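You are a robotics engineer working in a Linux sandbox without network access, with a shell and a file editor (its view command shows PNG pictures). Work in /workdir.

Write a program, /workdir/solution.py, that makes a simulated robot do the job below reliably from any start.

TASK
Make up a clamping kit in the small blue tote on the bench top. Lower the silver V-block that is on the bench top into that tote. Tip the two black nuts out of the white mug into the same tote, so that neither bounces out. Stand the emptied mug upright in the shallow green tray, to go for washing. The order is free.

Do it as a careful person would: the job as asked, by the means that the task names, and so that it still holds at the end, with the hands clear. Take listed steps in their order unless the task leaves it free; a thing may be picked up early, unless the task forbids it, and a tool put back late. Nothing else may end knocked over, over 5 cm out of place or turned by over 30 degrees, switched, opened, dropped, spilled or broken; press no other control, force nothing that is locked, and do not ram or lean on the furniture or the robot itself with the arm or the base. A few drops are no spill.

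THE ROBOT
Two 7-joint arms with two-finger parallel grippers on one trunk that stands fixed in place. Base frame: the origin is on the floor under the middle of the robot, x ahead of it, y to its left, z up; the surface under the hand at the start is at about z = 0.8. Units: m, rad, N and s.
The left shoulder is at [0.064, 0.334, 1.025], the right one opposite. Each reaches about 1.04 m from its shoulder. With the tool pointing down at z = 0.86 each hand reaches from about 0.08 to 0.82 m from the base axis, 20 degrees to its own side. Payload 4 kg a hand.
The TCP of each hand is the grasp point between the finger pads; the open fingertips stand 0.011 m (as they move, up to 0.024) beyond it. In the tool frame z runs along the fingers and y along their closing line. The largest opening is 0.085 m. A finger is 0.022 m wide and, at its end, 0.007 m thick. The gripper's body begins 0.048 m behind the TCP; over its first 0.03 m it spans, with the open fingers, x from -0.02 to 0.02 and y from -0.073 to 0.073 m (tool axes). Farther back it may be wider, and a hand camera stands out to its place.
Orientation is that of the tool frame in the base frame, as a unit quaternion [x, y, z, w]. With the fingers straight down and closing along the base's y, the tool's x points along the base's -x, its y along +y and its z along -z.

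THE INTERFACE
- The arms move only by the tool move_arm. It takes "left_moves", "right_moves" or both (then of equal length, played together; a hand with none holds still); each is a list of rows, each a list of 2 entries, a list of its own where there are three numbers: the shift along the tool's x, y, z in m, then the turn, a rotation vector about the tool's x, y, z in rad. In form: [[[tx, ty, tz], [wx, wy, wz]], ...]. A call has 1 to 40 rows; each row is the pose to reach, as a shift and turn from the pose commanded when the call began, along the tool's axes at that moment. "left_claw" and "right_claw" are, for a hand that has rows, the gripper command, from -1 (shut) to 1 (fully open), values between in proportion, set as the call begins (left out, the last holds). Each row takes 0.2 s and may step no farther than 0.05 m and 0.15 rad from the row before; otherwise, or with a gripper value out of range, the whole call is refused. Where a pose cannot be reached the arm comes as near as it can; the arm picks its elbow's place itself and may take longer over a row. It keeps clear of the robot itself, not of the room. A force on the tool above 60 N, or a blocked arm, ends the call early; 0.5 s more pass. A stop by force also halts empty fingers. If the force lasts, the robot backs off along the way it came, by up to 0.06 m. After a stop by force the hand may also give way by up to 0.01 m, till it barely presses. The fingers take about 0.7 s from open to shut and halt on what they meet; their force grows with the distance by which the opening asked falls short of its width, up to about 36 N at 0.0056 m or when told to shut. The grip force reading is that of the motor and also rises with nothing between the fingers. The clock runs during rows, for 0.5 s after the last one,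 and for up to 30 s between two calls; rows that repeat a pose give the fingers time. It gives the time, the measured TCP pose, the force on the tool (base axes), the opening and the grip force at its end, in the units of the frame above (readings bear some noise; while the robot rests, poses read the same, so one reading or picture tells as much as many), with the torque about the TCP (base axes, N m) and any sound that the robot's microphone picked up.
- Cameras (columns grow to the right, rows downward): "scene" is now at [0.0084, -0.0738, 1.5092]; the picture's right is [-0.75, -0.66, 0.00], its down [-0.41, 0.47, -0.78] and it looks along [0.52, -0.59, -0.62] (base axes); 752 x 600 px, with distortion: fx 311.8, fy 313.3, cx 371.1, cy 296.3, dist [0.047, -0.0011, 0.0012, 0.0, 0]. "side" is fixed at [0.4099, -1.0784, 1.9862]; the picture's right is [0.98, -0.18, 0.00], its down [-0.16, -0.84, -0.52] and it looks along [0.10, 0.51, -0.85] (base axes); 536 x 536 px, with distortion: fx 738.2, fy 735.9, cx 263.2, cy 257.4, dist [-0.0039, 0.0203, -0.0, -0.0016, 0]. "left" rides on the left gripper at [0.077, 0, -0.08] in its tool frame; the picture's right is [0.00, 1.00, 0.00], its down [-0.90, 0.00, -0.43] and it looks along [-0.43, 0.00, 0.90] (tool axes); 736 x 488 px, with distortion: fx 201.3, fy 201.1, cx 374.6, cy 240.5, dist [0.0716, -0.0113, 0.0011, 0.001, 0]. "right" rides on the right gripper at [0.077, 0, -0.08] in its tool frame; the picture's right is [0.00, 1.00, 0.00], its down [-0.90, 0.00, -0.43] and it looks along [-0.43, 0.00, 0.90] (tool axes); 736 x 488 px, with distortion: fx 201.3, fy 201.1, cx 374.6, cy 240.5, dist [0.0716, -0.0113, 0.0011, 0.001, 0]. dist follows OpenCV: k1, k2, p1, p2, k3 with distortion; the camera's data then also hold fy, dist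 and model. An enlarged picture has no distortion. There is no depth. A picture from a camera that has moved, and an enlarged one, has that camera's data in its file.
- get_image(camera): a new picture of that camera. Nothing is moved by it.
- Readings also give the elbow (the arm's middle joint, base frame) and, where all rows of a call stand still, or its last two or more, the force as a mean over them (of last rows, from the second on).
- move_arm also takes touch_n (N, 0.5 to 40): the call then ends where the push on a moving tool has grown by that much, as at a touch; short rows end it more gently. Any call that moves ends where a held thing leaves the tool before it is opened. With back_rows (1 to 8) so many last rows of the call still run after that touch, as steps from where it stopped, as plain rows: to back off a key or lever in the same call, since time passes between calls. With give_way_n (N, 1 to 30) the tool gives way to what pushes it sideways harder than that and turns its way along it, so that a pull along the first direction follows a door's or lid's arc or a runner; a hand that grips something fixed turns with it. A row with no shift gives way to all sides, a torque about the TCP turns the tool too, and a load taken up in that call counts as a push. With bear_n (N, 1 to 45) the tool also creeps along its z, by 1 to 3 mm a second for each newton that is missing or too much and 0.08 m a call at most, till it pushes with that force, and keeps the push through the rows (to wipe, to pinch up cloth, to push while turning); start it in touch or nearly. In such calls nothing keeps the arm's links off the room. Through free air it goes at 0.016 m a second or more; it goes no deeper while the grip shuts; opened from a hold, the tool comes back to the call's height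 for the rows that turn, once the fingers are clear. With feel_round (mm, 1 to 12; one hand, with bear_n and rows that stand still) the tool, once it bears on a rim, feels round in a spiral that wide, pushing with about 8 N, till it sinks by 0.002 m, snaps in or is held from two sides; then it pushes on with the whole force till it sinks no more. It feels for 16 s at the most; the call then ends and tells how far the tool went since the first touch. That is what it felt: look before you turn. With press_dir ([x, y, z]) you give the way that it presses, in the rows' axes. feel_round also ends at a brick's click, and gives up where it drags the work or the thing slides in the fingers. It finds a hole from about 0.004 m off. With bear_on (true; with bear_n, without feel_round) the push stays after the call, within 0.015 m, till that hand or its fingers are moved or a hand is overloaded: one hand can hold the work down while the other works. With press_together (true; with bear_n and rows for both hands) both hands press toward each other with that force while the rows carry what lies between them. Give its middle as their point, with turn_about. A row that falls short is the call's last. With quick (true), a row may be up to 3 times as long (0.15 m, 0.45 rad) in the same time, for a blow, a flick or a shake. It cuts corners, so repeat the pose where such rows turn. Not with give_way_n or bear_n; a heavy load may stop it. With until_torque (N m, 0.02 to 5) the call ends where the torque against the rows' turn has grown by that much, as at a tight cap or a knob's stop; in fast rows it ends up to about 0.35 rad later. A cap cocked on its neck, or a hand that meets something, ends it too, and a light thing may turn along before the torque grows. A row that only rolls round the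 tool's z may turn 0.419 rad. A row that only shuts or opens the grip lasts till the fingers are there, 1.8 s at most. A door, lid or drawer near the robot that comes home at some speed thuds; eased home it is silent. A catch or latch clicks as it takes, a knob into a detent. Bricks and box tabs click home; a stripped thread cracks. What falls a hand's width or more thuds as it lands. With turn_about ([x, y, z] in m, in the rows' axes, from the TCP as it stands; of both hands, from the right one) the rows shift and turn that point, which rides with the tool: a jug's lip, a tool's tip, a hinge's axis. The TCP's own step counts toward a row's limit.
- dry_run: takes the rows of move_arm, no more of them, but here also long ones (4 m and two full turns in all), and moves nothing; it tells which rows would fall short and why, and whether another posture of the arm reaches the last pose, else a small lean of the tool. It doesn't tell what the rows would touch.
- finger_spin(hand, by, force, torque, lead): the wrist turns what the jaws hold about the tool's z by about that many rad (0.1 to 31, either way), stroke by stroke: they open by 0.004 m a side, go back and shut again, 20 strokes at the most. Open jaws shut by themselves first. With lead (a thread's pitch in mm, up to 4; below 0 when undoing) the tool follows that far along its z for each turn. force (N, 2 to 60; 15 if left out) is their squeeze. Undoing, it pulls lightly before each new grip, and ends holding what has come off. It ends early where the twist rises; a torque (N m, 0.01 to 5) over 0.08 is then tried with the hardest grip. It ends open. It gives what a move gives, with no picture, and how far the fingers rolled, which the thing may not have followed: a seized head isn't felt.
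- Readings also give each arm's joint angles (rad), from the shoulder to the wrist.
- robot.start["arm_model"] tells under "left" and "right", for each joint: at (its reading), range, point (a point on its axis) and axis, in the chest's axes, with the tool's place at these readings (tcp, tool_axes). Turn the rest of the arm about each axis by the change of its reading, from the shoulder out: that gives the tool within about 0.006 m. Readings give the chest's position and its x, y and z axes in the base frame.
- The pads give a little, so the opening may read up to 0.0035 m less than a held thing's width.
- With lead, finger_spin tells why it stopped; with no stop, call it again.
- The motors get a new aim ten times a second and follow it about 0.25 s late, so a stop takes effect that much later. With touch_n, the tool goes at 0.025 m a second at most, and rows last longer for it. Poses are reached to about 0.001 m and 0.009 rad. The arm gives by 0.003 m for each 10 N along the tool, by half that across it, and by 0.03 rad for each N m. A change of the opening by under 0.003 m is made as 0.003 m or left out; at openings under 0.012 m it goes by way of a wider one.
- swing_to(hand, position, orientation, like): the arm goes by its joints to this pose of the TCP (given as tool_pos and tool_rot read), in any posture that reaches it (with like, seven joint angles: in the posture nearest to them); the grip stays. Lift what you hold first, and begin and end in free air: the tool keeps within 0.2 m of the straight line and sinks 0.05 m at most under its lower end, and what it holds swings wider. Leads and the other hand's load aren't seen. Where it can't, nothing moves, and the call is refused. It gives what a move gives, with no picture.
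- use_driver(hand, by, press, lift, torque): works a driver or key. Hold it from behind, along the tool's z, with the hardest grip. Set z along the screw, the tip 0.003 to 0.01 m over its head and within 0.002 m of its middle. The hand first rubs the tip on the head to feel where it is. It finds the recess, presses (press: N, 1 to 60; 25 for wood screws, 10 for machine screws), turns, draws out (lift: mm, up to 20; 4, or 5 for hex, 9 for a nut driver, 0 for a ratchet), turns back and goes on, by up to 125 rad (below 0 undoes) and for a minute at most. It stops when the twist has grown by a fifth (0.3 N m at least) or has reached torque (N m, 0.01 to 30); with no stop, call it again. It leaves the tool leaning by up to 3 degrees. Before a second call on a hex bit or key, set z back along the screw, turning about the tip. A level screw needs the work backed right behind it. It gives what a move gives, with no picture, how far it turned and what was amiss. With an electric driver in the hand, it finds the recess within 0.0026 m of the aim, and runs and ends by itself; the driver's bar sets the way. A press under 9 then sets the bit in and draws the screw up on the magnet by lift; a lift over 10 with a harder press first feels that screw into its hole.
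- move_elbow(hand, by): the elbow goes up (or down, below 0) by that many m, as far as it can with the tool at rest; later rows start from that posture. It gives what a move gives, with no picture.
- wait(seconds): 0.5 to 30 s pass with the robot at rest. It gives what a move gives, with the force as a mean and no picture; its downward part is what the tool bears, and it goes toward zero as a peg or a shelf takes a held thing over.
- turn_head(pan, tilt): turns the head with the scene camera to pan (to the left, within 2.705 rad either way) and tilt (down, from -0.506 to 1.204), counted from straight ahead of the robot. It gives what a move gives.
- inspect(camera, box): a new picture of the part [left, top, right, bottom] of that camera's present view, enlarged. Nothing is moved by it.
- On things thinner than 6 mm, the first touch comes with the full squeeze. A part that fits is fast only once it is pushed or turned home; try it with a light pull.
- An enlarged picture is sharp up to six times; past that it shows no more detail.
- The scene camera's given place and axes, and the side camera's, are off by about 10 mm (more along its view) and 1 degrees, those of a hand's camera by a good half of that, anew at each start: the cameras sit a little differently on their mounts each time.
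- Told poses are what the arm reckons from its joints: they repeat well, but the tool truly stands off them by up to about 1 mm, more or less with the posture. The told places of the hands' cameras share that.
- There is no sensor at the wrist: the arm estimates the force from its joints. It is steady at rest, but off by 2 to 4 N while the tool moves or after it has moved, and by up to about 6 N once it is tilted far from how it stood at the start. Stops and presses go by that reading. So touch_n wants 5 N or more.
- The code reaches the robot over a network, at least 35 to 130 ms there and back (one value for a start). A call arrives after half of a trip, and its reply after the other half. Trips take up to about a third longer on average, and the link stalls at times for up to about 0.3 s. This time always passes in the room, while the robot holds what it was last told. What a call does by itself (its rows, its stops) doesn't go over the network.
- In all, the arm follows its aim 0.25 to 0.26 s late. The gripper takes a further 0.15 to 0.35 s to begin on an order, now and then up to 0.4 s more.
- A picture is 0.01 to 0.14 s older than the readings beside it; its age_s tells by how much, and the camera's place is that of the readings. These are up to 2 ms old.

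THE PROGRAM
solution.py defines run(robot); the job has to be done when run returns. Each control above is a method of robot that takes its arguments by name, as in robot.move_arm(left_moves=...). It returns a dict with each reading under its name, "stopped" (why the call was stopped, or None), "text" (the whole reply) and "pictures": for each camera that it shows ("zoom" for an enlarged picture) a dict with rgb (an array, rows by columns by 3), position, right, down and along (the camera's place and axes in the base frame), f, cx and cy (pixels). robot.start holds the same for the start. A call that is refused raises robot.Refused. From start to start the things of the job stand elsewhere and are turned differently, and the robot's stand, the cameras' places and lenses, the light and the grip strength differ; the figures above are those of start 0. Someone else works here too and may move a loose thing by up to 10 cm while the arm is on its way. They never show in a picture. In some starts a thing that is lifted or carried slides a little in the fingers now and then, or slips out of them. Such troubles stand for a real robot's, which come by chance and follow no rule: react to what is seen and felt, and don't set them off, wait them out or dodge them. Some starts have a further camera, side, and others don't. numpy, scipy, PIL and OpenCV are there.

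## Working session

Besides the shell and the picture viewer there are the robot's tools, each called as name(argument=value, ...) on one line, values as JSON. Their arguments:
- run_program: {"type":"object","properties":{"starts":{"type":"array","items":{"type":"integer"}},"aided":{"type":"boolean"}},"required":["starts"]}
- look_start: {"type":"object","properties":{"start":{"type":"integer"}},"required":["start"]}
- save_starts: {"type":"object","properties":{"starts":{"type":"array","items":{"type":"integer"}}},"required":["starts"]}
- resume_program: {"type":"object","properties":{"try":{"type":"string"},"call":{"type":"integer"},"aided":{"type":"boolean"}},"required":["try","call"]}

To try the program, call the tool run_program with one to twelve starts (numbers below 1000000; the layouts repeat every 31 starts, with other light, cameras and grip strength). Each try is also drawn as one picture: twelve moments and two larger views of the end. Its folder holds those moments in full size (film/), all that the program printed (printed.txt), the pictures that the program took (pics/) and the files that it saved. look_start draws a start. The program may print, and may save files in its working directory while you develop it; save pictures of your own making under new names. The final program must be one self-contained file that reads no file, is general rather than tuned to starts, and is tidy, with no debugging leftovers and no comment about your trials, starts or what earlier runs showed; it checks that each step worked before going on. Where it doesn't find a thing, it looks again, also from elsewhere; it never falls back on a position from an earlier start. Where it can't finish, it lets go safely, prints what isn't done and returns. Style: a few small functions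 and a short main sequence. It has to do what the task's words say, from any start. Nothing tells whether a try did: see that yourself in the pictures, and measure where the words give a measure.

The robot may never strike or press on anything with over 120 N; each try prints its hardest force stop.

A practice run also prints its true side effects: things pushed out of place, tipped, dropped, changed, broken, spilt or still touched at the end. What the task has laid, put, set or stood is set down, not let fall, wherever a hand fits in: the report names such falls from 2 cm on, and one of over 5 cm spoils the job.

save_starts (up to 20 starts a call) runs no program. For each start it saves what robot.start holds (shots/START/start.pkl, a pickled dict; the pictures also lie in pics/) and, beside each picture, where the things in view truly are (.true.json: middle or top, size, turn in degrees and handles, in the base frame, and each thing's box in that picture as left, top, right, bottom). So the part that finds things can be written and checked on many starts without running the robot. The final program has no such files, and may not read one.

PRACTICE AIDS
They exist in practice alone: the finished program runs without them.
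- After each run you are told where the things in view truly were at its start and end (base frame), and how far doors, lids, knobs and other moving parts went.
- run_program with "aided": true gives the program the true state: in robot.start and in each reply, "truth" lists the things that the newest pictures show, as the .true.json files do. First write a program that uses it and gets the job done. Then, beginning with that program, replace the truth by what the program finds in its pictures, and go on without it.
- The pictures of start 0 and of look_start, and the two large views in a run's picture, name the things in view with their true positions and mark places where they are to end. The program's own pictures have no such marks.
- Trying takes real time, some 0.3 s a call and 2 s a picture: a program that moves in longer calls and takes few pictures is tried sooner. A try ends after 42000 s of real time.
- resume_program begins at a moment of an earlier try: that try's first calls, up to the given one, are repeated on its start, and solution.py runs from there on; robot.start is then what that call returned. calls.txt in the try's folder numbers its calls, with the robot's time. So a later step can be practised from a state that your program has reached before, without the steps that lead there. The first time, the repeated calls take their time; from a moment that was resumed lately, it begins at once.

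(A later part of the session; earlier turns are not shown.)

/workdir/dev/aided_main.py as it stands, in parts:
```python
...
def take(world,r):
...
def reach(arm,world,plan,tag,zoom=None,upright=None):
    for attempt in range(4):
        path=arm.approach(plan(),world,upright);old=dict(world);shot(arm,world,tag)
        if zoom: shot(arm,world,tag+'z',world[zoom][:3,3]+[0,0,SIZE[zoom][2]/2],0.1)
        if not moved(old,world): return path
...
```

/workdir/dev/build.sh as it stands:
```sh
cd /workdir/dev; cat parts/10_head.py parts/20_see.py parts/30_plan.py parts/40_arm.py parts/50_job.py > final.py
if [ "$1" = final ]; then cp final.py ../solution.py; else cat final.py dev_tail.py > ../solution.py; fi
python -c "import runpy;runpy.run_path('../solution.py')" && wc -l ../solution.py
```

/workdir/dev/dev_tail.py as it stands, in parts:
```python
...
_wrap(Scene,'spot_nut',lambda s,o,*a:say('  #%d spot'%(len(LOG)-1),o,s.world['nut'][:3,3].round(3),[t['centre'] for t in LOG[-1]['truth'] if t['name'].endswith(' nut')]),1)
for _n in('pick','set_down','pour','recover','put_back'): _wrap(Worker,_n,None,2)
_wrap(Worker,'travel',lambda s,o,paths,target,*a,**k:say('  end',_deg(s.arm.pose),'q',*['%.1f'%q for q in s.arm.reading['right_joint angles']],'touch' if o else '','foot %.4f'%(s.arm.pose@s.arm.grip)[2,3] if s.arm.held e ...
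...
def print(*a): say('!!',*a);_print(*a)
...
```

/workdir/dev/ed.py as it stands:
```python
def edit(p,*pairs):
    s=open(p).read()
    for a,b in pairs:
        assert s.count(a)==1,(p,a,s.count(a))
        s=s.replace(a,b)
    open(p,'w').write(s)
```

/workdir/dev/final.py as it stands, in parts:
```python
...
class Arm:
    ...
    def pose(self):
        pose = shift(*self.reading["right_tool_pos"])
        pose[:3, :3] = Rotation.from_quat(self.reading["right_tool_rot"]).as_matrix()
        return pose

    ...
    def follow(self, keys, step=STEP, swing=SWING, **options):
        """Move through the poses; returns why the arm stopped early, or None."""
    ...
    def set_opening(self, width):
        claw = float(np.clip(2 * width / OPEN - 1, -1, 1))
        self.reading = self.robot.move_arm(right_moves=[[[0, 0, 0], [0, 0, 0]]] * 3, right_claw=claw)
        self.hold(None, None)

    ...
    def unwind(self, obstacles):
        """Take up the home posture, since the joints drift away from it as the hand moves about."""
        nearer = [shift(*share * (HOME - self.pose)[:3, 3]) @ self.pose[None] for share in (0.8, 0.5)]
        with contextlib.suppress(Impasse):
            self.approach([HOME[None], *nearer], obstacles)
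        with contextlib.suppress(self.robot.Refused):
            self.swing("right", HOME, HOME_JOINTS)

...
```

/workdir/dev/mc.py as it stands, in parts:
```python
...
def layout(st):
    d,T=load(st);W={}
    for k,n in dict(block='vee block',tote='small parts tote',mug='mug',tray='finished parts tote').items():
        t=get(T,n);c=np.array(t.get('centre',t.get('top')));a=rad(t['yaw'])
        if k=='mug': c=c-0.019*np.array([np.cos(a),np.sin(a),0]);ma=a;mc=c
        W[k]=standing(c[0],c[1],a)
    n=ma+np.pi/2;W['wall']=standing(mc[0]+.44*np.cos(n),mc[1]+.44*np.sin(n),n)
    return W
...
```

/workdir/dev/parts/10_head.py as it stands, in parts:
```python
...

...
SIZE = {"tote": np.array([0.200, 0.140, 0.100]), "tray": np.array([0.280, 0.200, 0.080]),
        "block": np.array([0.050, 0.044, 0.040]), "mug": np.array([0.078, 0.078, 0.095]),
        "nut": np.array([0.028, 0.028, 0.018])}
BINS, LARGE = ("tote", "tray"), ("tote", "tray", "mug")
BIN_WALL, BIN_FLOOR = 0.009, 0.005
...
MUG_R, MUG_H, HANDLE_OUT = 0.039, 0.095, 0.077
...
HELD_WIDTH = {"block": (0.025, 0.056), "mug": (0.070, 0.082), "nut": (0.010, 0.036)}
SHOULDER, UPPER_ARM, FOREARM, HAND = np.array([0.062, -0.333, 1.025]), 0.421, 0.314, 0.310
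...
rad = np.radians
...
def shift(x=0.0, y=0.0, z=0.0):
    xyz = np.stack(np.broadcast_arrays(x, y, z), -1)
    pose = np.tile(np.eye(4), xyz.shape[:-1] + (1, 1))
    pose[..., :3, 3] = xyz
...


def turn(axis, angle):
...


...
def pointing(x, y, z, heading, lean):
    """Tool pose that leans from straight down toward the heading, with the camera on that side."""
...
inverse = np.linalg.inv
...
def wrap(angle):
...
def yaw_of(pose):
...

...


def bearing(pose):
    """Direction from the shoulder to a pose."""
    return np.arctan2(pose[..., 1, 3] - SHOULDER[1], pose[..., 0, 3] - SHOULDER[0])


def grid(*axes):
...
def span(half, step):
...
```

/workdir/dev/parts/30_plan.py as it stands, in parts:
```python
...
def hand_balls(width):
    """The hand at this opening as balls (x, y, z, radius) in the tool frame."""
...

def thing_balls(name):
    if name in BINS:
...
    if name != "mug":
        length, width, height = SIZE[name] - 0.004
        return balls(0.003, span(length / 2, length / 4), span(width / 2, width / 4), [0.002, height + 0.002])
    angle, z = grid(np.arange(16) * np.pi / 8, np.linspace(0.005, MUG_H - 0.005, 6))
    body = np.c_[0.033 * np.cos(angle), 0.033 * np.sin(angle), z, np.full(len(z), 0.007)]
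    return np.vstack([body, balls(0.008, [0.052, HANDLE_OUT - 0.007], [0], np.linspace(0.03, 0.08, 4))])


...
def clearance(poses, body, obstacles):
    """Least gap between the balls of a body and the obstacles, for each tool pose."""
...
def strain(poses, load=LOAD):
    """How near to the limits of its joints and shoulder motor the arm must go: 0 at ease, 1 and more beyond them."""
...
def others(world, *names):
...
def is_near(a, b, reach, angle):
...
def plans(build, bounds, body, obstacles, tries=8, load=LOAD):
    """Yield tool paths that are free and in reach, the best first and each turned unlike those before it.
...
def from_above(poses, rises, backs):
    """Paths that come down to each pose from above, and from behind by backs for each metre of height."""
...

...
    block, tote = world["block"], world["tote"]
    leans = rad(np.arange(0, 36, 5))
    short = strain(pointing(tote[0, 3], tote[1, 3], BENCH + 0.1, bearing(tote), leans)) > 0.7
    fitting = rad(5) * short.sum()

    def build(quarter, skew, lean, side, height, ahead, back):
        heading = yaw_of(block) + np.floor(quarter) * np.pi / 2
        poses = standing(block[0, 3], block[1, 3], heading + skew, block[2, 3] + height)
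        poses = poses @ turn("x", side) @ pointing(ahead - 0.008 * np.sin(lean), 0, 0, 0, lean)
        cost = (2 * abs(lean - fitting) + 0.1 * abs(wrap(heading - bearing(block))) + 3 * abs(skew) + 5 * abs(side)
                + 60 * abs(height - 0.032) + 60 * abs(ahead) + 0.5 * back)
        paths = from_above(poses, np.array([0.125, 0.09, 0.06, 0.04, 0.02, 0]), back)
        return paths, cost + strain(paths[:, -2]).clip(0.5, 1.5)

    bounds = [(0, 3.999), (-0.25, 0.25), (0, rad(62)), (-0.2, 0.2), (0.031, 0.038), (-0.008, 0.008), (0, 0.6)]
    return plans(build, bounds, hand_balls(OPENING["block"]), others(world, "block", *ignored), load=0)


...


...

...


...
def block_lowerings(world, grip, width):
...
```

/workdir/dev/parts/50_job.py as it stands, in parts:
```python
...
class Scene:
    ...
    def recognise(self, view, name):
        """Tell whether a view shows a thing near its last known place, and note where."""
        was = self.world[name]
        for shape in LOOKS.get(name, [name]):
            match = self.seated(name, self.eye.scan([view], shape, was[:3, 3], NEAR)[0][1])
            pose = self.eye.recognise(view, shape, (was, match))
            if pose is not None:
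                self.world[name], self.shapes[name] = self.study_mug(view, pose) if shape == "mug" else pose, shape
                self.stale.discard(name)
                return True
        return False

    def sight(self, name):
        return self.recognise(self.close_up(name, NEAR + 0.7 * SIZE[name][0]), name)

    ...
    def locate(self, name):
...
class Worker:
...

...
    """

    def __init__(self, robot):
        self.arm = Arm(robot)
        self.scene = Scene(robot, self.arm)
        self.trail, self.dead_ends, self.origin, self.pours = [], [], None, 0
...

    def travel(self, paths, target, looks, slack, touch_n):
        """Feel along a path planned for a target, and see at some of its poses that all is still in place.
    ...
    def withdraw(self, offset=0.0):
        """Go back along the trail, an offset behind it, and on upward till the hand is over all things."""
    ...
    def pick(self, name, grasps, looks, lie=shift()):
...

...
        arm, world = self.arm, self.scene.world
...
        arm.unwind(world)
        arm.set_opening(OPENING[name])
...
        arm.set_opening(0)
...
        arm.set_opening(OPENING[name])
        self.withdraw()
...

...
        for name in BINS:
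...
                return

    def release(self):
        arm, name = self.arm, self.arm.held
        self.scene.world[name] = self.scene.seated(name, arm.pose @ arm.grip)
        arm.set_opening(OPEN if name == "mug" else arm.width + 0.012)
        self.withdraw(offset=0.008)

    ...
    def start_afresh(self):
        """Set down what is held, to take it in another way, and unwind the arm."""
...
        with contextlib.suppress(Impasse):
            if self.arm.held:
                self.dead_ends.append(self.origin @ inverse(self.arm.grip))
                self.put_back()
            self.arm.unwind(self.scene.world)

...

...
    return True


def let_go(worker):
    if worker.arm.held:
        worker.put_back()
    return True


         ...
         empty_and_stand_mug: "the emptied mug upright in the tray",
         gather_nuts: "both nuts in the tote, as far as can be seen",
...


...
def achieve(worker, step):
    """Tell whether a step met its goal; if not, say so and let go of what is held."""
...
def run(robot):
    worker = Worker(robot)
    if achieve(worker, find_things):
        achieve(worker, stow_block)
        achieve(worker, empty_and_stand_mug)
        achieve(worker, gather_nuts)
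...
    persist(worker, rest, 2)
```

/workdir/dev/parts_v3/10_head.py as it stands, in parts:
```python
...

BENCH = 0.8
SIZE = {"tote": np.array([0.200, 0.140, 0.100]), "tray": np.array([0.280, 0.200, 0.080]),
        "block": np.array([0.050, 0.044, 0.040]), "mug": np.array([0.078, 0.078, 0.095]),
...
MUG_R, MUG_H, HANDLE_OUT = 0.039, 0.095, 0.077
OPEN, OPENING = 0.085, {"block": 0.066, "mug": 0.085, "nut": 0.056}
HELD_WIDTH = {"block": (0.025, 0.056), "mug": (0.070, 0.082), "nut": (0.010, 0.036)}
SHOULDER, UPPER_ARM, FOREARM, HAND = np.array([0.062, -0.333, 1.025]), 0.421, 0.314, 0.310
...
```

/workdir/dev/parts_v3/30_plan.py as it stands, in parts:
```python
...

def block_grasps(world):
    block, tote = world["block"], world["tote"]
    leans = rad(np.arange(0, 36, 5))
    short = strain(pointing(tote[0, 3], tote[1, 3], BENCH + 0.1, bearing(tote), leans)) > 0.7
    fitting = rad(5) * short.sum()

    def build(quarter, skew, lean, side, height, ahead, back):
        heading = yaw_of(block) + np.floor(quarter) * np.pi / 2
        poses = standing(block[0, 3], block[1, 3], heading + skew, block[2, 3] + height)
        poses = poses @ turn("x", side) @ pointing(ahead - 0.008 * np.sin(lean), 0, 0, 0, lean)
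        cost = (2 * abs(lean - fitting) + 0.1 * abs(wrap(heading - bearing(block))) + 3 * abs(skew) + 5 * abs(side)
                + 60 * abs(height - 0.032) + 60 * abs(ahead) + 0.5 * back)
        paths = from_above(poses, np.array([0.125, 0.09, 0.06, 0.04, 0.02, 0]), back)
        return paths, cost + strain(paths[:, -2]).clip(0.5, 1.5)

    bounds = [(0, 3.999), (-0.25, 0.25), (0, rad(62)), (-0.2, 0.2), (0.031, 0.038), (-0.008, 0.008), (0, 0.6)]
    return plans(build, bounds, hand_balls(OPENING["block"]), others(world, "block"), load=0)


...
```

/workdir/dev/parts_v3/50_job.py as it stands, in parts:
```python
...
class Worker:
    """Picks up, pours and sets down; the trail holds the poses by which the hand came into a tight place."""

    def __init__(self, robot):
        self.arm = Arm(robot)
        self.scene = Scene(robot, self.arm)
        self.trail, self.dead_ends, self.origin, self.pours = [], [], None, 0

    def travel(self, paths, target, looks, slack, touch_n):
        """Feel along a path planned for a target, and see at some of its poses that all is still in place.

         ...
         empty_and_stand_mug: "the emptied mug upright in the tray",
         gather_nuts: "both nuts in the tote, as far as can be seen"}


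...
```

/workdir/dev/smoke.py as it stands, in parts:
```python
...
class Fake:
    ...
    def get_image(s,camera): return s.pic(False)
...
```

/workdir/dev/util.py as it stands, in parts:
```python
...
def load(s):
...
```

```bash
cd /workdir/dev && diff -rq parts parts_v3; python - <<'E'
from ed import edit
edit('parts/10_head.py',
('''BENCH = 0.8
''','''BENCH, BENCH_DEPTH = 0.8, 0.6
'''),
('''OPEN, OPENING = 0.085, {"block": 0.066, "mug": 0.085, "nut": 0.056}
''','''OPEN, OPENING = 0.085, {"block": 0.066, "mug": 0.085, "nut": 0.056, "tote": 0.046, "tray": 0.046}
'''),
('''def bearing(pose):
''','''def reach_of(pose):
    return np.linalg.norm(pose[..., :2, 3] - SHOULDER[:2], axis=-1)


def bearing(pose):
'''))
edit('parts/30_plan.py',
('''def thing_balls(name):
    if name != "mug":
''','''def thing_balls(name):
    if name in BINS:
        length, width, _ = SIZE[name]
        x, y = grid(span(length / 2, 0.01), span(width / 2, 0.01))
        return np.c_[x, y, np.full((len(x), 2), [0.03, 0.002])][np.maximum(abs(x) / length, abs(y) / width) > 0.49]
    if name != "mug":
'''),
('''def block_grasps(world):
''','''def block_grasps(world, *ignored):
'''),
('''hand_balls(OPENING["block"]), others(world, "block"), load=0)
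''','''hand_balls(OPENING["block"]), others(world, "block", *ignored), load=0)


def roomier_place(world, name, grasp):
    """The nearest place to which a bin slides freely to be in easy reach, well on the bench and clear of a grasp."""
    x, y = grid(*[span(0.1, 0.01)] * 2)
    sweeps = shift(np.outer(x, np.linspace(0, 1, 8)), np.outer(y, np.linspace(0, 1, 8))) @ world[name]
    gaps = clearance(sweeps, thing_balls(name), others(world, name))
    free = gaps.min(1) >= min(0.01, gaps[0, 0] - 0.001)
    if "wall" in world:
        out = -(inverse(world["wall"]) @ sweeps)[..., 0, 3]
        free &= out[:, -1] <= max(BENCH_DEPTH - 0.12, out[0, 0] + 0.001)
    room = clearance(shift(-x, -y)[:, None] @ grasp, hand_balls(OPENING["block"]), {name: world[name]}).min(1)
    cost = np.hypot(x, y) + 10 * (0.015 - room).clip(0) + 3 * (reach_of(sweeps[:, -1]) - 0.87).clip(0)
    return sweeps[np.where(free, cost, np.inf).argmin(), -1]


def wall_pinches(world, name, move):
    """Paths down to a hold on a bin's wall, by which the bin can be slid through a move."""
    def build(quarter, side, along, lean):
        quarter, (*sides, height) = quarter.astype(int), SIZE[name]
        length, width = np.take(sides, [quarter % 2, 1 - quarter % 2])
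        spot = pointing(along * (length / 2 - 0.03), np.sign(side) * (width - BIN_WALL) / 2, height - 0.006, 0, lean)
        poses = world[name] @ turn("z", quarter * np.pi / 2) @ spot
        cost = lean + 0.5 * abs(along) + 0.2 * abs(wrap(yaw_of(poses) - bearing(poses))) + 3 * strain(move @ poses, 0)
        return from_above(poses, np.array([0.08, 0.05, 0.025, 0]), 0 * lean), cost

    return plans(build, [(0, 3.999), (-1, 1), (-1, 1), (0, rad(55))], hand_balls(OPENING[name]), world, load=0)
'''))
edit('parts/50_job.py',
('''    """Picks up, pours and sets down; the trail holds the poses by which the hand came into a tight place."""
''','''    """Picks up, pours and sets down.

    The trail holds the poses by which the hand came into a tight place; homes are where bins stood that were slid.
    """
'''),
('''        self.trail, self.dead_ends, self.origin, self.pours = [], [], None, 0
''','''        self.trail, self.dead_ends, self.origin, self.pours = [], [], None, 0
        self.homes, self.stuck = {}, False
'''),
('''    def release(self):
''','''    def slide(self, name, place):
        """Pinch a bin's wall and slide the bin to a place."""
        arm, world = self.arm, self.scene.world
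        move = shift(*(place - world[name])[:3, 3])
        arm.unwind(world)
        arm.set_opening(OPENING[name])
        self.travel(wall_pinches(world, name, move), name, looks=(0,), slack=0.006, touch_n=12)
        arm.set_opening(0)
        start = arm.pose
        arm.follow([move @ start], step=0.01, touch_n=20)
        move = shift(*(arm.pose - start)[:2, 3])
        self.trail, world[name] = [move @ pose for pose in self.trail], move @ world[name]
        arm.set_opening(OPENING[name])
        self.withdraw()
        self.scene.locate(name)

    def make_room(self):
        """Slide aside the bin that bars the way to the block, or bring the tote into reach."""
        world, self.stuck = self.scene.world, False
        for name in BINS:
            for grasp in block_grasps(world, name):
                place = roomier_place(world, name, grasp)
                if not is_near(place, world[name], 0.015, np.inf):
                    self.homes.setdefault(name, world[name])
                    self.slide(name, place)
                    self.dead_ends = []
                return

    def release(self):
'''),
('''        """Set down what is held, to take it in another way, and unwind the arm."""
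''','''        """Set down what is held, to take it in another way, and unwind the arm."""
        self.stuck = True
'''),
('''        return True
    else:
        worker.pick("block",''','''        return True
    elif worker.stuck:
        worker.make_room()
    else:
        worker.pick("block",'''),
('''def let_go(worker):
''','''def return_bins(worker):
    for name, home in worker.homes.items():
        worker.scene.locate(name)
        if not is_near(worker.scene.world[name], home, 0.025, np.inf):
            return worker.slide(name, home)
    return True


def let_go(worker):
'''),
('''as far as can be seen"}
''','''as far as can be seen",
         return_bins: "the tote and the tray back in their places"}
'''),
('''        achieve(worker, gather_nuts)
''','''        achieve(worker, gather_nuts)
        achieve(worker, return_bins)
'''))
E
sh build.sh; awk 'length>120' final.py
cat > mc2.py <<'E'
from mc import *
bad=sorted(pickle.load(open('bad0.pkl','rb'))+pickle.load(open('bad1.pkl','rb')),key=lambda b:b[0])
W=layout(20);W['tote']=shift(.027,.075)@W['tote'];bad.append((206,20,'tote',(27,75),'GRASP',W))
part=int(sys.argv[1])
for i,st,k,mv,res,W in bad[part::2]:
    o=[];V=dict(W)
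    for rnd in range(2):
        for name in BINS:
            g=next(block_grasps(V,name),None)
            if g is not None: break
        if g is None: o.append('none');break
        pl=roomier_place(V,name,g);d=(pl-V[name])[:3,3];o.append(f'{name} {(d[:2]*1e3).round()}')
        q=next(wall_pinches(V,name,shift(*d)),None)
        o.append('nopinch' if q is None else 'pinch az%.0f lean%.0f g%.0f'%(np.degrees(wrap(yaw_of(q[-1])-bearing(q[-1]))),np.degrees(np.arccos(-q[-1][2,2])),1e3*clearance(q,hand_balls(.046),V).min()))
        V[name]=pl;p=next(block_grasps(V),None)
        r='g' if p is None else 'l' if next(block_lowerings(others(V,'block'),inverse(p[-1])@V['block'],.047),None) is None else 'OK';o.append(r)
        if r=='OK':
            o.append('back '+str(next(wall_pinches(others(V,'block'),name,shift(*(W[name]-pl)[:3,3])),None) is not None));break
    print(i,st,k,mv,res,*o,flush=True)
E
(OMP_NUM_THREADS=1 python mc2.py 0 > a.txt & OMP_NUM_THREADS=1 python mc2.py 1 > b.txt; wait); cat a.txt b.txt | sort -n
```

```text
Files parts/20_see.py and parts_v3/20_see.py differ
Files parts/50_job.py and parts_v3/50_job.py differ
1389 ../solution.py
87 7 block (45, -62) GRASP tote [-30. -40.] pinch az8 lean23 g18 OK back True
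206 20 tote (27, 75) GRASP tote [-100. -100.] pinch az-40 lean47 g15 OK back True
240 20 block (97, -21) GRASP none
241 20 block (86, 24) GRASP none
242 20 block (86, -37) GRASP none
243 20 block (-18, -79) GRASP tote [ -30. -100.] pinch az-34 lean42 g17 OK back True
244 20 block (-14, -73) GRASP tote [ -20. -100.] pinch az-34 lean42 g17 OK back True
245 20 block (17, -68) GRASP tote [  20. -100.] pinch az-34 lean42 g17 OK back True
246 20 tote (7, 45) GRASP tote [-20. -90.] pinch az46 lean46 g16 OK back True
247 20 tote (72, -46) LOWER tote [-80.   0.] pinch az-32 lean50 g13 OK back True
248 20 tote (-24, 74) GRASP tote [ -60. -100.] pinch az43 lean36 g16 OK back True
250 20 tote (20, 40) GRASP tote [-30. -90.] pinch az-37 lean46 g16 OK back True
251 20 tote (39, 20) GRASP tote [-50. -70.] pinch az-36 lean47 g15 OK back True
270 22 tote (69, -30) LOWER tote [-50.  20.] pinch az-34 lean47 g15 OK back True
288 24 block (-30, 51) GRASP tray [ 0. 60.] pinch az2 lean2 g18 OK back True
368 30 tote (78, 5) LOWER tote [-80. -10.] pinch az42 lean52 g11 OK back True
371 30 tote (71, -7) LOWER tote [-70.   0.] pinch az-42 lean51 g12 OK back True
```

```bash
cd /workdir/dev && python - <<'E'
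from ed import edit
edit('parts/30_plan.py',
('''def roomier_place(world, name, grasp):
    """The nearest place to which a bin slides freely to be in easy reach, well on the bench and clear of a grasp."""
''','''def roomier_place(world, name, grasps):
    """The nearest place to which a bin slides freely to be in reach, well on the bench and clear of some grasp."""
'''),
('''    room = clearance(shift(-x, -y)[:, None] @ grasp, hand_balls(OPENING["block"]), {name: world[name]}).min(1)
    cost = np.hypot(x, y) + 10 * (0.015 - room).clip(0) + 3 * (reach_of(sweeps[:, -1]) - 0.87).clip(0)
''','''    hand, moved = hand_balls(OPENING["block"]), {name: world[name]}
    room = np.max([clearance(shift(-x, -y)[:, None] @ grasp, hand, moved).min(1) for grasp in grasps], 0)
    cost = np.hypot(x, y) + 10 * (0.008 - room).clip(0) + 3 * (reach_of(sweeps[:, -1]) - 0.87).clip(0)
'''))
edit('parts/50_job.py',
('''            for grasp in block_grasps(world, name):
                place = roomier_place(world, name, grasp)
''','''            grasps = list(block_grasps(world, name))
            if grasps:
                place = roomier_place(world, name, grasps)
'''))
edit('mc2.py',
('''            g=next(block_grasps(V,name),None)
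''','''            g=list(block_grasps(V,name)) or None
'''))
E
sh build.sh; awk 'length>120' final.py
(OMP_NUM_THREADS=1 python mc2.py 0 > a.txt & OMP_NUM_THREADS=1 python mc2.py 1 > b.txt; wait); cat a.txt b.txt | sort -n
```

```text
1391 ../solution.py
87 7 block (45, -62) GRASP tote [  0. -30.] pinch az8 lean23 g18 OK back True
206 20 tote (27, 75) GRASP tote [-40. -70.] pinch az-40 lean47 g15 OK back True
240 20 block (97, -21) GRASP none
241 20 block (86, 24) GRASP none
242 20 block (86, -37) GRASP none
243 20 block (-18, -79) GRASP tote [-30. -60.] pinch az-34 lean42 g17 OK back True
244 20 block (-14, -73) GRASP tote [-30. -50.] pinch az-34 lean42 g17 OK back True
245 20 block (17, -68) GRASP tote [-20. -60.] pinch az-34 lean42 g17 OK back True
246 20 tote (7, 45) GRASP tote [-20. -40.] pinch az46 lean46 g16 OK back True
247 20 tote (72, -46) LOWER tote [-80.   0.] pinch az-32 lean50 g13 OK back True
248 20 tote (-24, 74) GRASP tote [-30. -50.] pinch az43 lean36 g16 OK back True
250 20 tote (20, 40) GRASP tote [-30. -30.] pinch az-37 lean46 g16 OK back True
251 20 tote (39, 20) GRASP tote [-50. -10.] pinch az-36 lean47 g15 OK back True
270 22 tote (69, -30) LOWER tote [-50.  20.] pinch az-34 lean47 g15 OK back True
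288 24 block (-30, 51) GRASP tray [ 0. 40.] pinch az2 lean2 g18 OK back True
368 30 tote (78, 5) LOWER tote [-80. -10.] pinch az42 lean52 g11 OK back True
371 30 tote (71, -7) LOWER tote [-70.   0.] pinch az-42 lean51 g12 OK back True
```

```bash
cd /workdir/dev && sed -i "s/for _n in('pick','set_down','pour','recover','put_back')/for _n in('pick','set_down','pour','recover','put_back','slide','make_room')/" dev_tail.py && sh build.sh
```

```text
1391 ../solution.py
```

run_program(starts=[206,237,268,299])

```text
start 206: the program ran to its end; ended at 255 s after 149 calls; force stops 0; side effects: none; picture: runs/036_start206/film.png
truly, at the start (base frame, m): vee block middle [1.003, -0.099, 0.82], turned 117.0 degrees; small parts tote middle [0.942, -0.284, 0.85], turned -34.0 degrees; mug middle [0.746, -0.166, 0.847], turned -45.0 degrees; flange nut middle [0.722, -0.142, 0.815], turned -45.0 degrees; finished parts tote top [0.649, 0.154, 0.805], turned 123.0 degrees; die block middle [0.366, 0.072, 0.81], turned -48.0 degrees; die block middle [0.424, 0.128, 0.81], turned -43.0 degrees; die block middle [0.43, 0.009, 0.81], turned -43.0 degrees; die block middle [0.486, 0.066, 0.81], turned -42.0 degrees; die block middle [0.493, -0.054, 0.81], turned -45.0 degrees; die block middle [0.549, 0.003, 0.81], turned -44.0 degrees; die block middle [0.559, -0.119, 0.81], turned -46.0 degrees; finished parts tote middle [0.649, 0.154, 0.84], turned 123.0 degrees
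truly, at the end (base frame, m): vee block middle [0.962, -0.292, 0.825], turned 86.0 degrees; small parts tote middle [0.941, -0.284, 0.85], turned -34.0 degrees; mug middle [0.663, 0.181, 0.852], turned 43.0 degrees; tee nut middle [0.913, -0.258, 0.816], turned 111.0 degrees; flange nut middle [0.925, -0.221, 0.817], turned -38.0 degrees; finished parts tote top [0.649, 0.154, 0.805], turned 123.0 degrees
truly, parts that move: grinding room bench first drawer slides from 0 (shut) to 372 (open) mm: 0 at the start, 0 to 0 on the way, 0 at the end
empty_and_stand_mug: the mug slipped out of the fingers

start 237: the program ran to its end; ended at 236 s after 135 calls; force stops 0; side effects: none; picture: runs/036_start237/film.png
truly, at the start (base frame, m): vee block middle [1.003, -0.099, 0.82], turned 117.0 degrees; small parts tote middle [0.942, -0.284, 0.85], turned -34.0 degrees; mug middle [0.746, -0.166, 0.847], turned -45.0 degrees; tee nut middle [0.745, -0.164, 0.816], turned -45.0 degrees; flange nut middle [0.722, -0.142, 0.815], turned -45.0 degrees; finished parts tote top [0.649, 0.154, 0.805], turned 123.0 degrees; die block middle [0.366, 0.072, 0.81], turned -48.0 degrees; die block middle [0.424, 0.128, 0.81], turned -43.0 degrees; die block middle [0.43, 0.009, 0.81], turned -43.0 degrees; die block middle [0.486, 0.066, 0.81], turned -42.0 degrees; die block middle [0.559, -0.119, 0.81], turned -46.0 degrees; die block middle [0.493, -0.054, 0.81], turned -45.0 degrees; die block middle [0.549, 0.003, 0.81], turned -44.0 degrees; die block middle [0.615, -0.063, 0.81], turned -41.0 degrees; finished parts tote middle [0.649, 0.154, 0.84], turned 123.0 degrees
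truly, at the end (base frame, m): vee block middle [0.885, -0.312, 0.825], turned 102.0 degrees; small parts tote middle [0.875, -0.323, 0.85], turned -35.0 degrees; mug middle [0.7, 0.165, 0.852], turned -40.0 degrees; tee nut middle [0.812, -0.307, 0.814], turned 118.0 degrees; flange nut middle [0.85, -0.321, 0.813], turned -168.0 degrees; finished parts tote top [0.649, 0.154, 0.805], turned 123.0 degrees
truly, parts that move: grinding room bench first drawer slides from 0 (shut) to 372 (open) mm: 0 at the start, 0 to 0 on the way, 0 at the end
stow_block: the tote seemed to have been moved

start 268: the program ran to its end; ended at 209 s after 127 calls; force stops 0; side effects: none; picture: runs/036_start268/film.png
truly, at the start (base frame, m): vee block middle [1.003, -0.099, 0.82], turned 117.0 degrees; small parts tote middle [0.942, -0.284, 0.85], turned -34.0 degrees; mug middle [0.746, -0.166, 0.847], turned -45.0 degrees; tee nut middle [0.745, -0.164, 0.816], turned -45.0 degrees; flange nut middle [0.722, -0.142, 0.815], turned -45.0 degrees; finished parts tote top [0.649, 0.154, 0.805], turned 123.0 degrees; die block middle [0.366, 0.072, 0.81], turned -48.0 degrees; die block middle [0.424, 0.128, 0.81], turned -43.0 degrees; die block middle [0.43, 0.009, 0.81], turned -43.0 degrees; die block middle [0.486, 0.066, 0.81], turned -42.0 degrees; die block middle [0.493, -0.054, 0.81], turned -45.0 degrees; die block middle [0.549, 0.003, 0.81], turned -44.0 degrees; die block middle [0.559, -0.119, 0.81], turned -46.0 degrees; finished parts tote middle [0.649, 0.154, 0.84], turned 123.0 degrees
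truly, at the end (base frame, m): vee block middle [0.967, -0.283, 0.825], turned 93.0 degrees; small parts tote middle [0.939, -0.282, 0.85], turned -34.0 degrees; mug middle [0.666, 0.173, 0.852], turned 43.0 degrees; tee nut middle [0.923, -0.287, 0.814], turned -150.0 degrees; flange nut middle [0.881, -0.231, 0.813], turned -134.0 degrees; finished parts tote top [0.649, 0.154, 0.805], turned 123.0 degrees
truly, parts that move: grinding room bench first drawer slides from 0 (shut) to 372 (open) mm: 0 at the start, 0 to 0 on the way, 0 at the end

start 299: the program ran to its end; ended at 228 s after 127 calls; force stops 0; side effects: none; picture: runs/036_start299/film.png
truly, at the start (base frame, m): vee block middle [1.003, -0.099, 0.82], turned 117.0 degrees; small parts tote middle [0.942, -0.284, 0.85], turned -34.0 degrees; mug middle [0.746, -0.166, 0.847], turned -45.0 degrees; tee nut middle [0.745, -0.164, 0.816], turned -45.0 degrees; flange nut middle [0.722, -0.142, 0.815], turned -45.0 degrees; finished parts tote top [0.649, 0.154, 0.805], turned 123.0 degrees; die block middle [0.366, 0.072, 0.81], turned -48.0 degrees; die block middle [0.424, 0.128, 0.81], turned -43.0 degrees; die block middle [0.43, 0.009, 0.81], turned -43.0 degrees; die block middle [0.486, 0.066, 0.81], turned -42.0 degrees; die block middle [0.493, -0.054, 0.81], turned -45.0 degrees; die block middle [0.549, 0.003, 0.81], turned -44.0 degrees
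truly, at the end (base frame, m): vee block middle [0.976, -0.29, 0.825], turned 94.0 degrees; small parts tote middle [0.942, -0.281, 0.85], turned -35.0 degrees; mug middle [0.685, 0.164, 0.852], turned -57.0 degrees; tee nut middle [0.915, -0.217, 0.814], turned -86.0 degrees; flange nut middle [0.872, -0.26, 0.817], turned 137.0 degrees; finished parts tote top [0.649, 0.154, 0.805], turned 123.0 degrees
truly, parts that move: grinding room bench first drawer slides from 0 (shut) to 372 (open) mm: 0 at the start, 0 to 0 on the way, 0 at the end
```

```bash
cd /workdir/dev && cat > p7.py <<'E'

_whole=run
def run(robot):
    d=pickle.load(open('/workdir/shots/20/start.pkl','rb'))
    start=dict(robot.wait(seconds=0.5));start.update(arm_model=d['arm_model'],pictures=robot.get_image(camera='right')['pictures'])
    class R:
        Refused=robot.Refused
        def __getattr__(s,n): return getattr(robot,n)
    r=R();r.start=start;_whole(r)
E
cat final.py dev_tail.py p7.py > ../solution.py
```

```text
(no output)
```

resume_program(try="033_start206", call=53, aided=true)

```text
start 206: the program ran to its end; ended at 439 s after 248 calls; force stops 0; side effects: none; picture: runs/037_start206/film.png
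truly, at the start (base frame, m): vee block middle [1.003, -0.099, 0.82], turned 117.0 degrees; small parts tote middle [0.942, -0.284, 0.85], turned -34.0 degrees; mug middle [0.746, -0.166, 0.847], turned -45.0 degrees; flange nut middle [0.722, -0.142, 0.815], turned -45.0 degrees; finished parts tote top [0.649, 0.154, 0.805], turned 123.0 degrees; die block middle [0.366, 0.072, 0.81], turned -48.0 degrees; die block middle [0.424, 0.128, 0.81], turned -43.0 degrees; die block middle [0.43, 0.009, 0.81], turned -43.0 degrees; die block middle [0.486, 0.066, 0.81], turned -42.0 degrees; die block middle [0.493, -0.054, 0.81], turned -45.0 degrees; die block middle [0.549, 0.003, 0.81], turned -44.0 degrees; die block middle [0.559, -0.119, 0.81], turned -46.0 degrees; finished parts tote middle [0.649, 0.154, 0.84], turned 123.0 degrees
truly, at the end (base frame, m): vee block middle [1.008, -0.23, 0.825], turned 91.0 degrees; small parts tote middle [0.969, -0.208, 0.85], turned -34.0 degrees; mug middle [0.652, 0.13, 0.852], turned -20.0 degrees; tee nut middle [0.934, -0.128, 0.816], turned 112.0 degrees; flange nut middle [0.886, -0.183, 0.813], turned -45.0 degrees; finished parts tote top [0.649, 0.154, 0.805], turned 123.0 degrees
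truly, parts that move: grinding room bench first drawer slides from 0 (shut) to 372 (open) mm: 0 at the start, 0 to 0 on the way, 0 at the end
stow_block: found no way that the arm can reach
empty_and_stand_mug: the mug slipped out of the fingers
```

```bash
cd /workdir/runs && grep -n "slide\|make_room\|~~\|width\|end az\|!!\|miss\|END" 037_start206/out.txt | cut -c1-150
```

```text
14:!! stow_block: found no way that the arm can reach
18:> make_room  t 176 cpu 20
19:> slide tote t 176 cpu 23
21:  end az44 lean49 roll0 q -0.0 1.2 -0.1 0.6 -0.8 1.0 1.4   gap 42
22:  width 0.004 force 26.2
24:   ~~ tote moved by [-47. -60.] tilt 0
34:  end az-11 lean52 roll12 q 0.3 1.4 0.1 0.4 0.2 0.5 -0.2   gap 11
35:  width 0.0544 force 25.1
36:  miss [ 0.  2. -7.] z 0.956 F [-1.6, 1.5, -5.8] []
40:  miss [-1.  1. -8.] z 0.860 F [-1.8, 0.4, -5.0] []
42:  end az-24 lean40 roll19 q 0.2 1.3 0.2 0.5 0.2 0.8 -0.1 touch foot 0.8149 gap 2
51:  end az-9 lean69 roll0 q -0.1 1.1 -0.6 2.0 -0.3 -1.2 0.6   gap 71
52:  width 0.0763 force 28.9
54:!! empty_and_stand_mug: the mug slipped out of the fingers
62:  end az-21 lean69 roll-0 q -2.1 -1.2 -2.2 1.9 -0.2 -0.6 -0.9   gap 51
63:  width 0.0763 force 29.2
70:  end az-35 lean88 roll45 q -2.4 -1.3 -2.2 1.2 1.4 0.5 -0.2  foot 1.0078 gap 14
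79:  end az-6 lean50 roll-0 q -1.9 -1.0 -2.2 1.6 1.0 -0.5 -1.6 touch foot 0.8100 gap 8
86:> slide tote t 392 cpu 53
88:  end az-35 lean47 roll-0 q 0.2 1.0 -0.1 1.0 1.0 0.7 -1.5   gap 51
89:  width 0.004 force 25.7
91:   ~~ block moved by [47. 59.] tilt 0
92:   ~~ tote moved by [48. 60.] tilt 0
96:END t 438.8 cpu 54 pics 60 elbow 1.09
```

View /workdir/runs/037_start206/film.png

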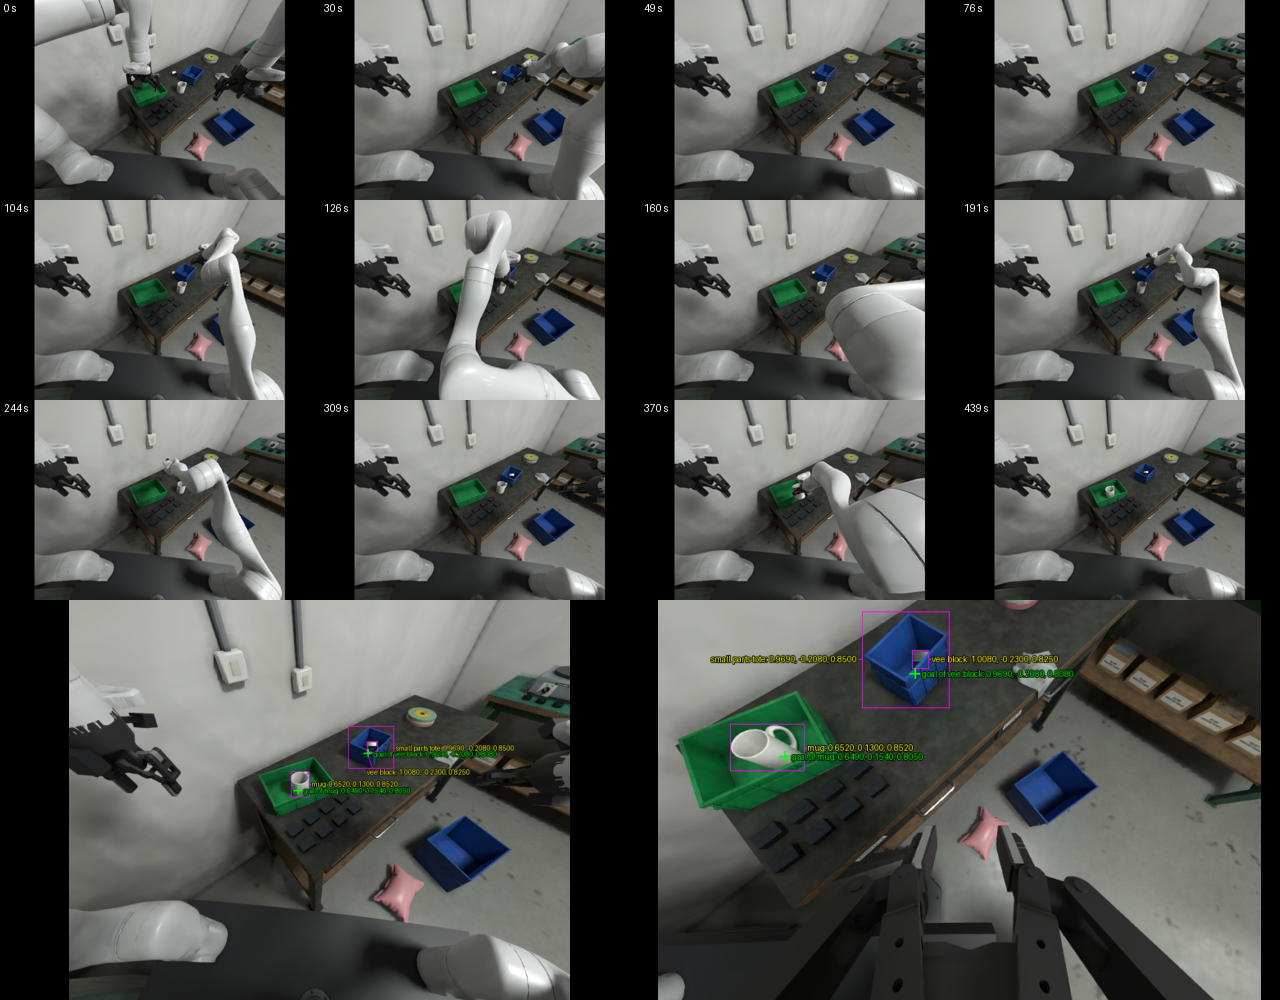

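```bash
cd /workdir/dev && python - <<'E'
from ed import edit
edit('parts/10_head.py',('"block": (0.025, 0.056)','"block": (0.025, 0.058)'))
E
cp -r parts parts_v4; sh build.sh
```

```text
1391 ../solution.py
```

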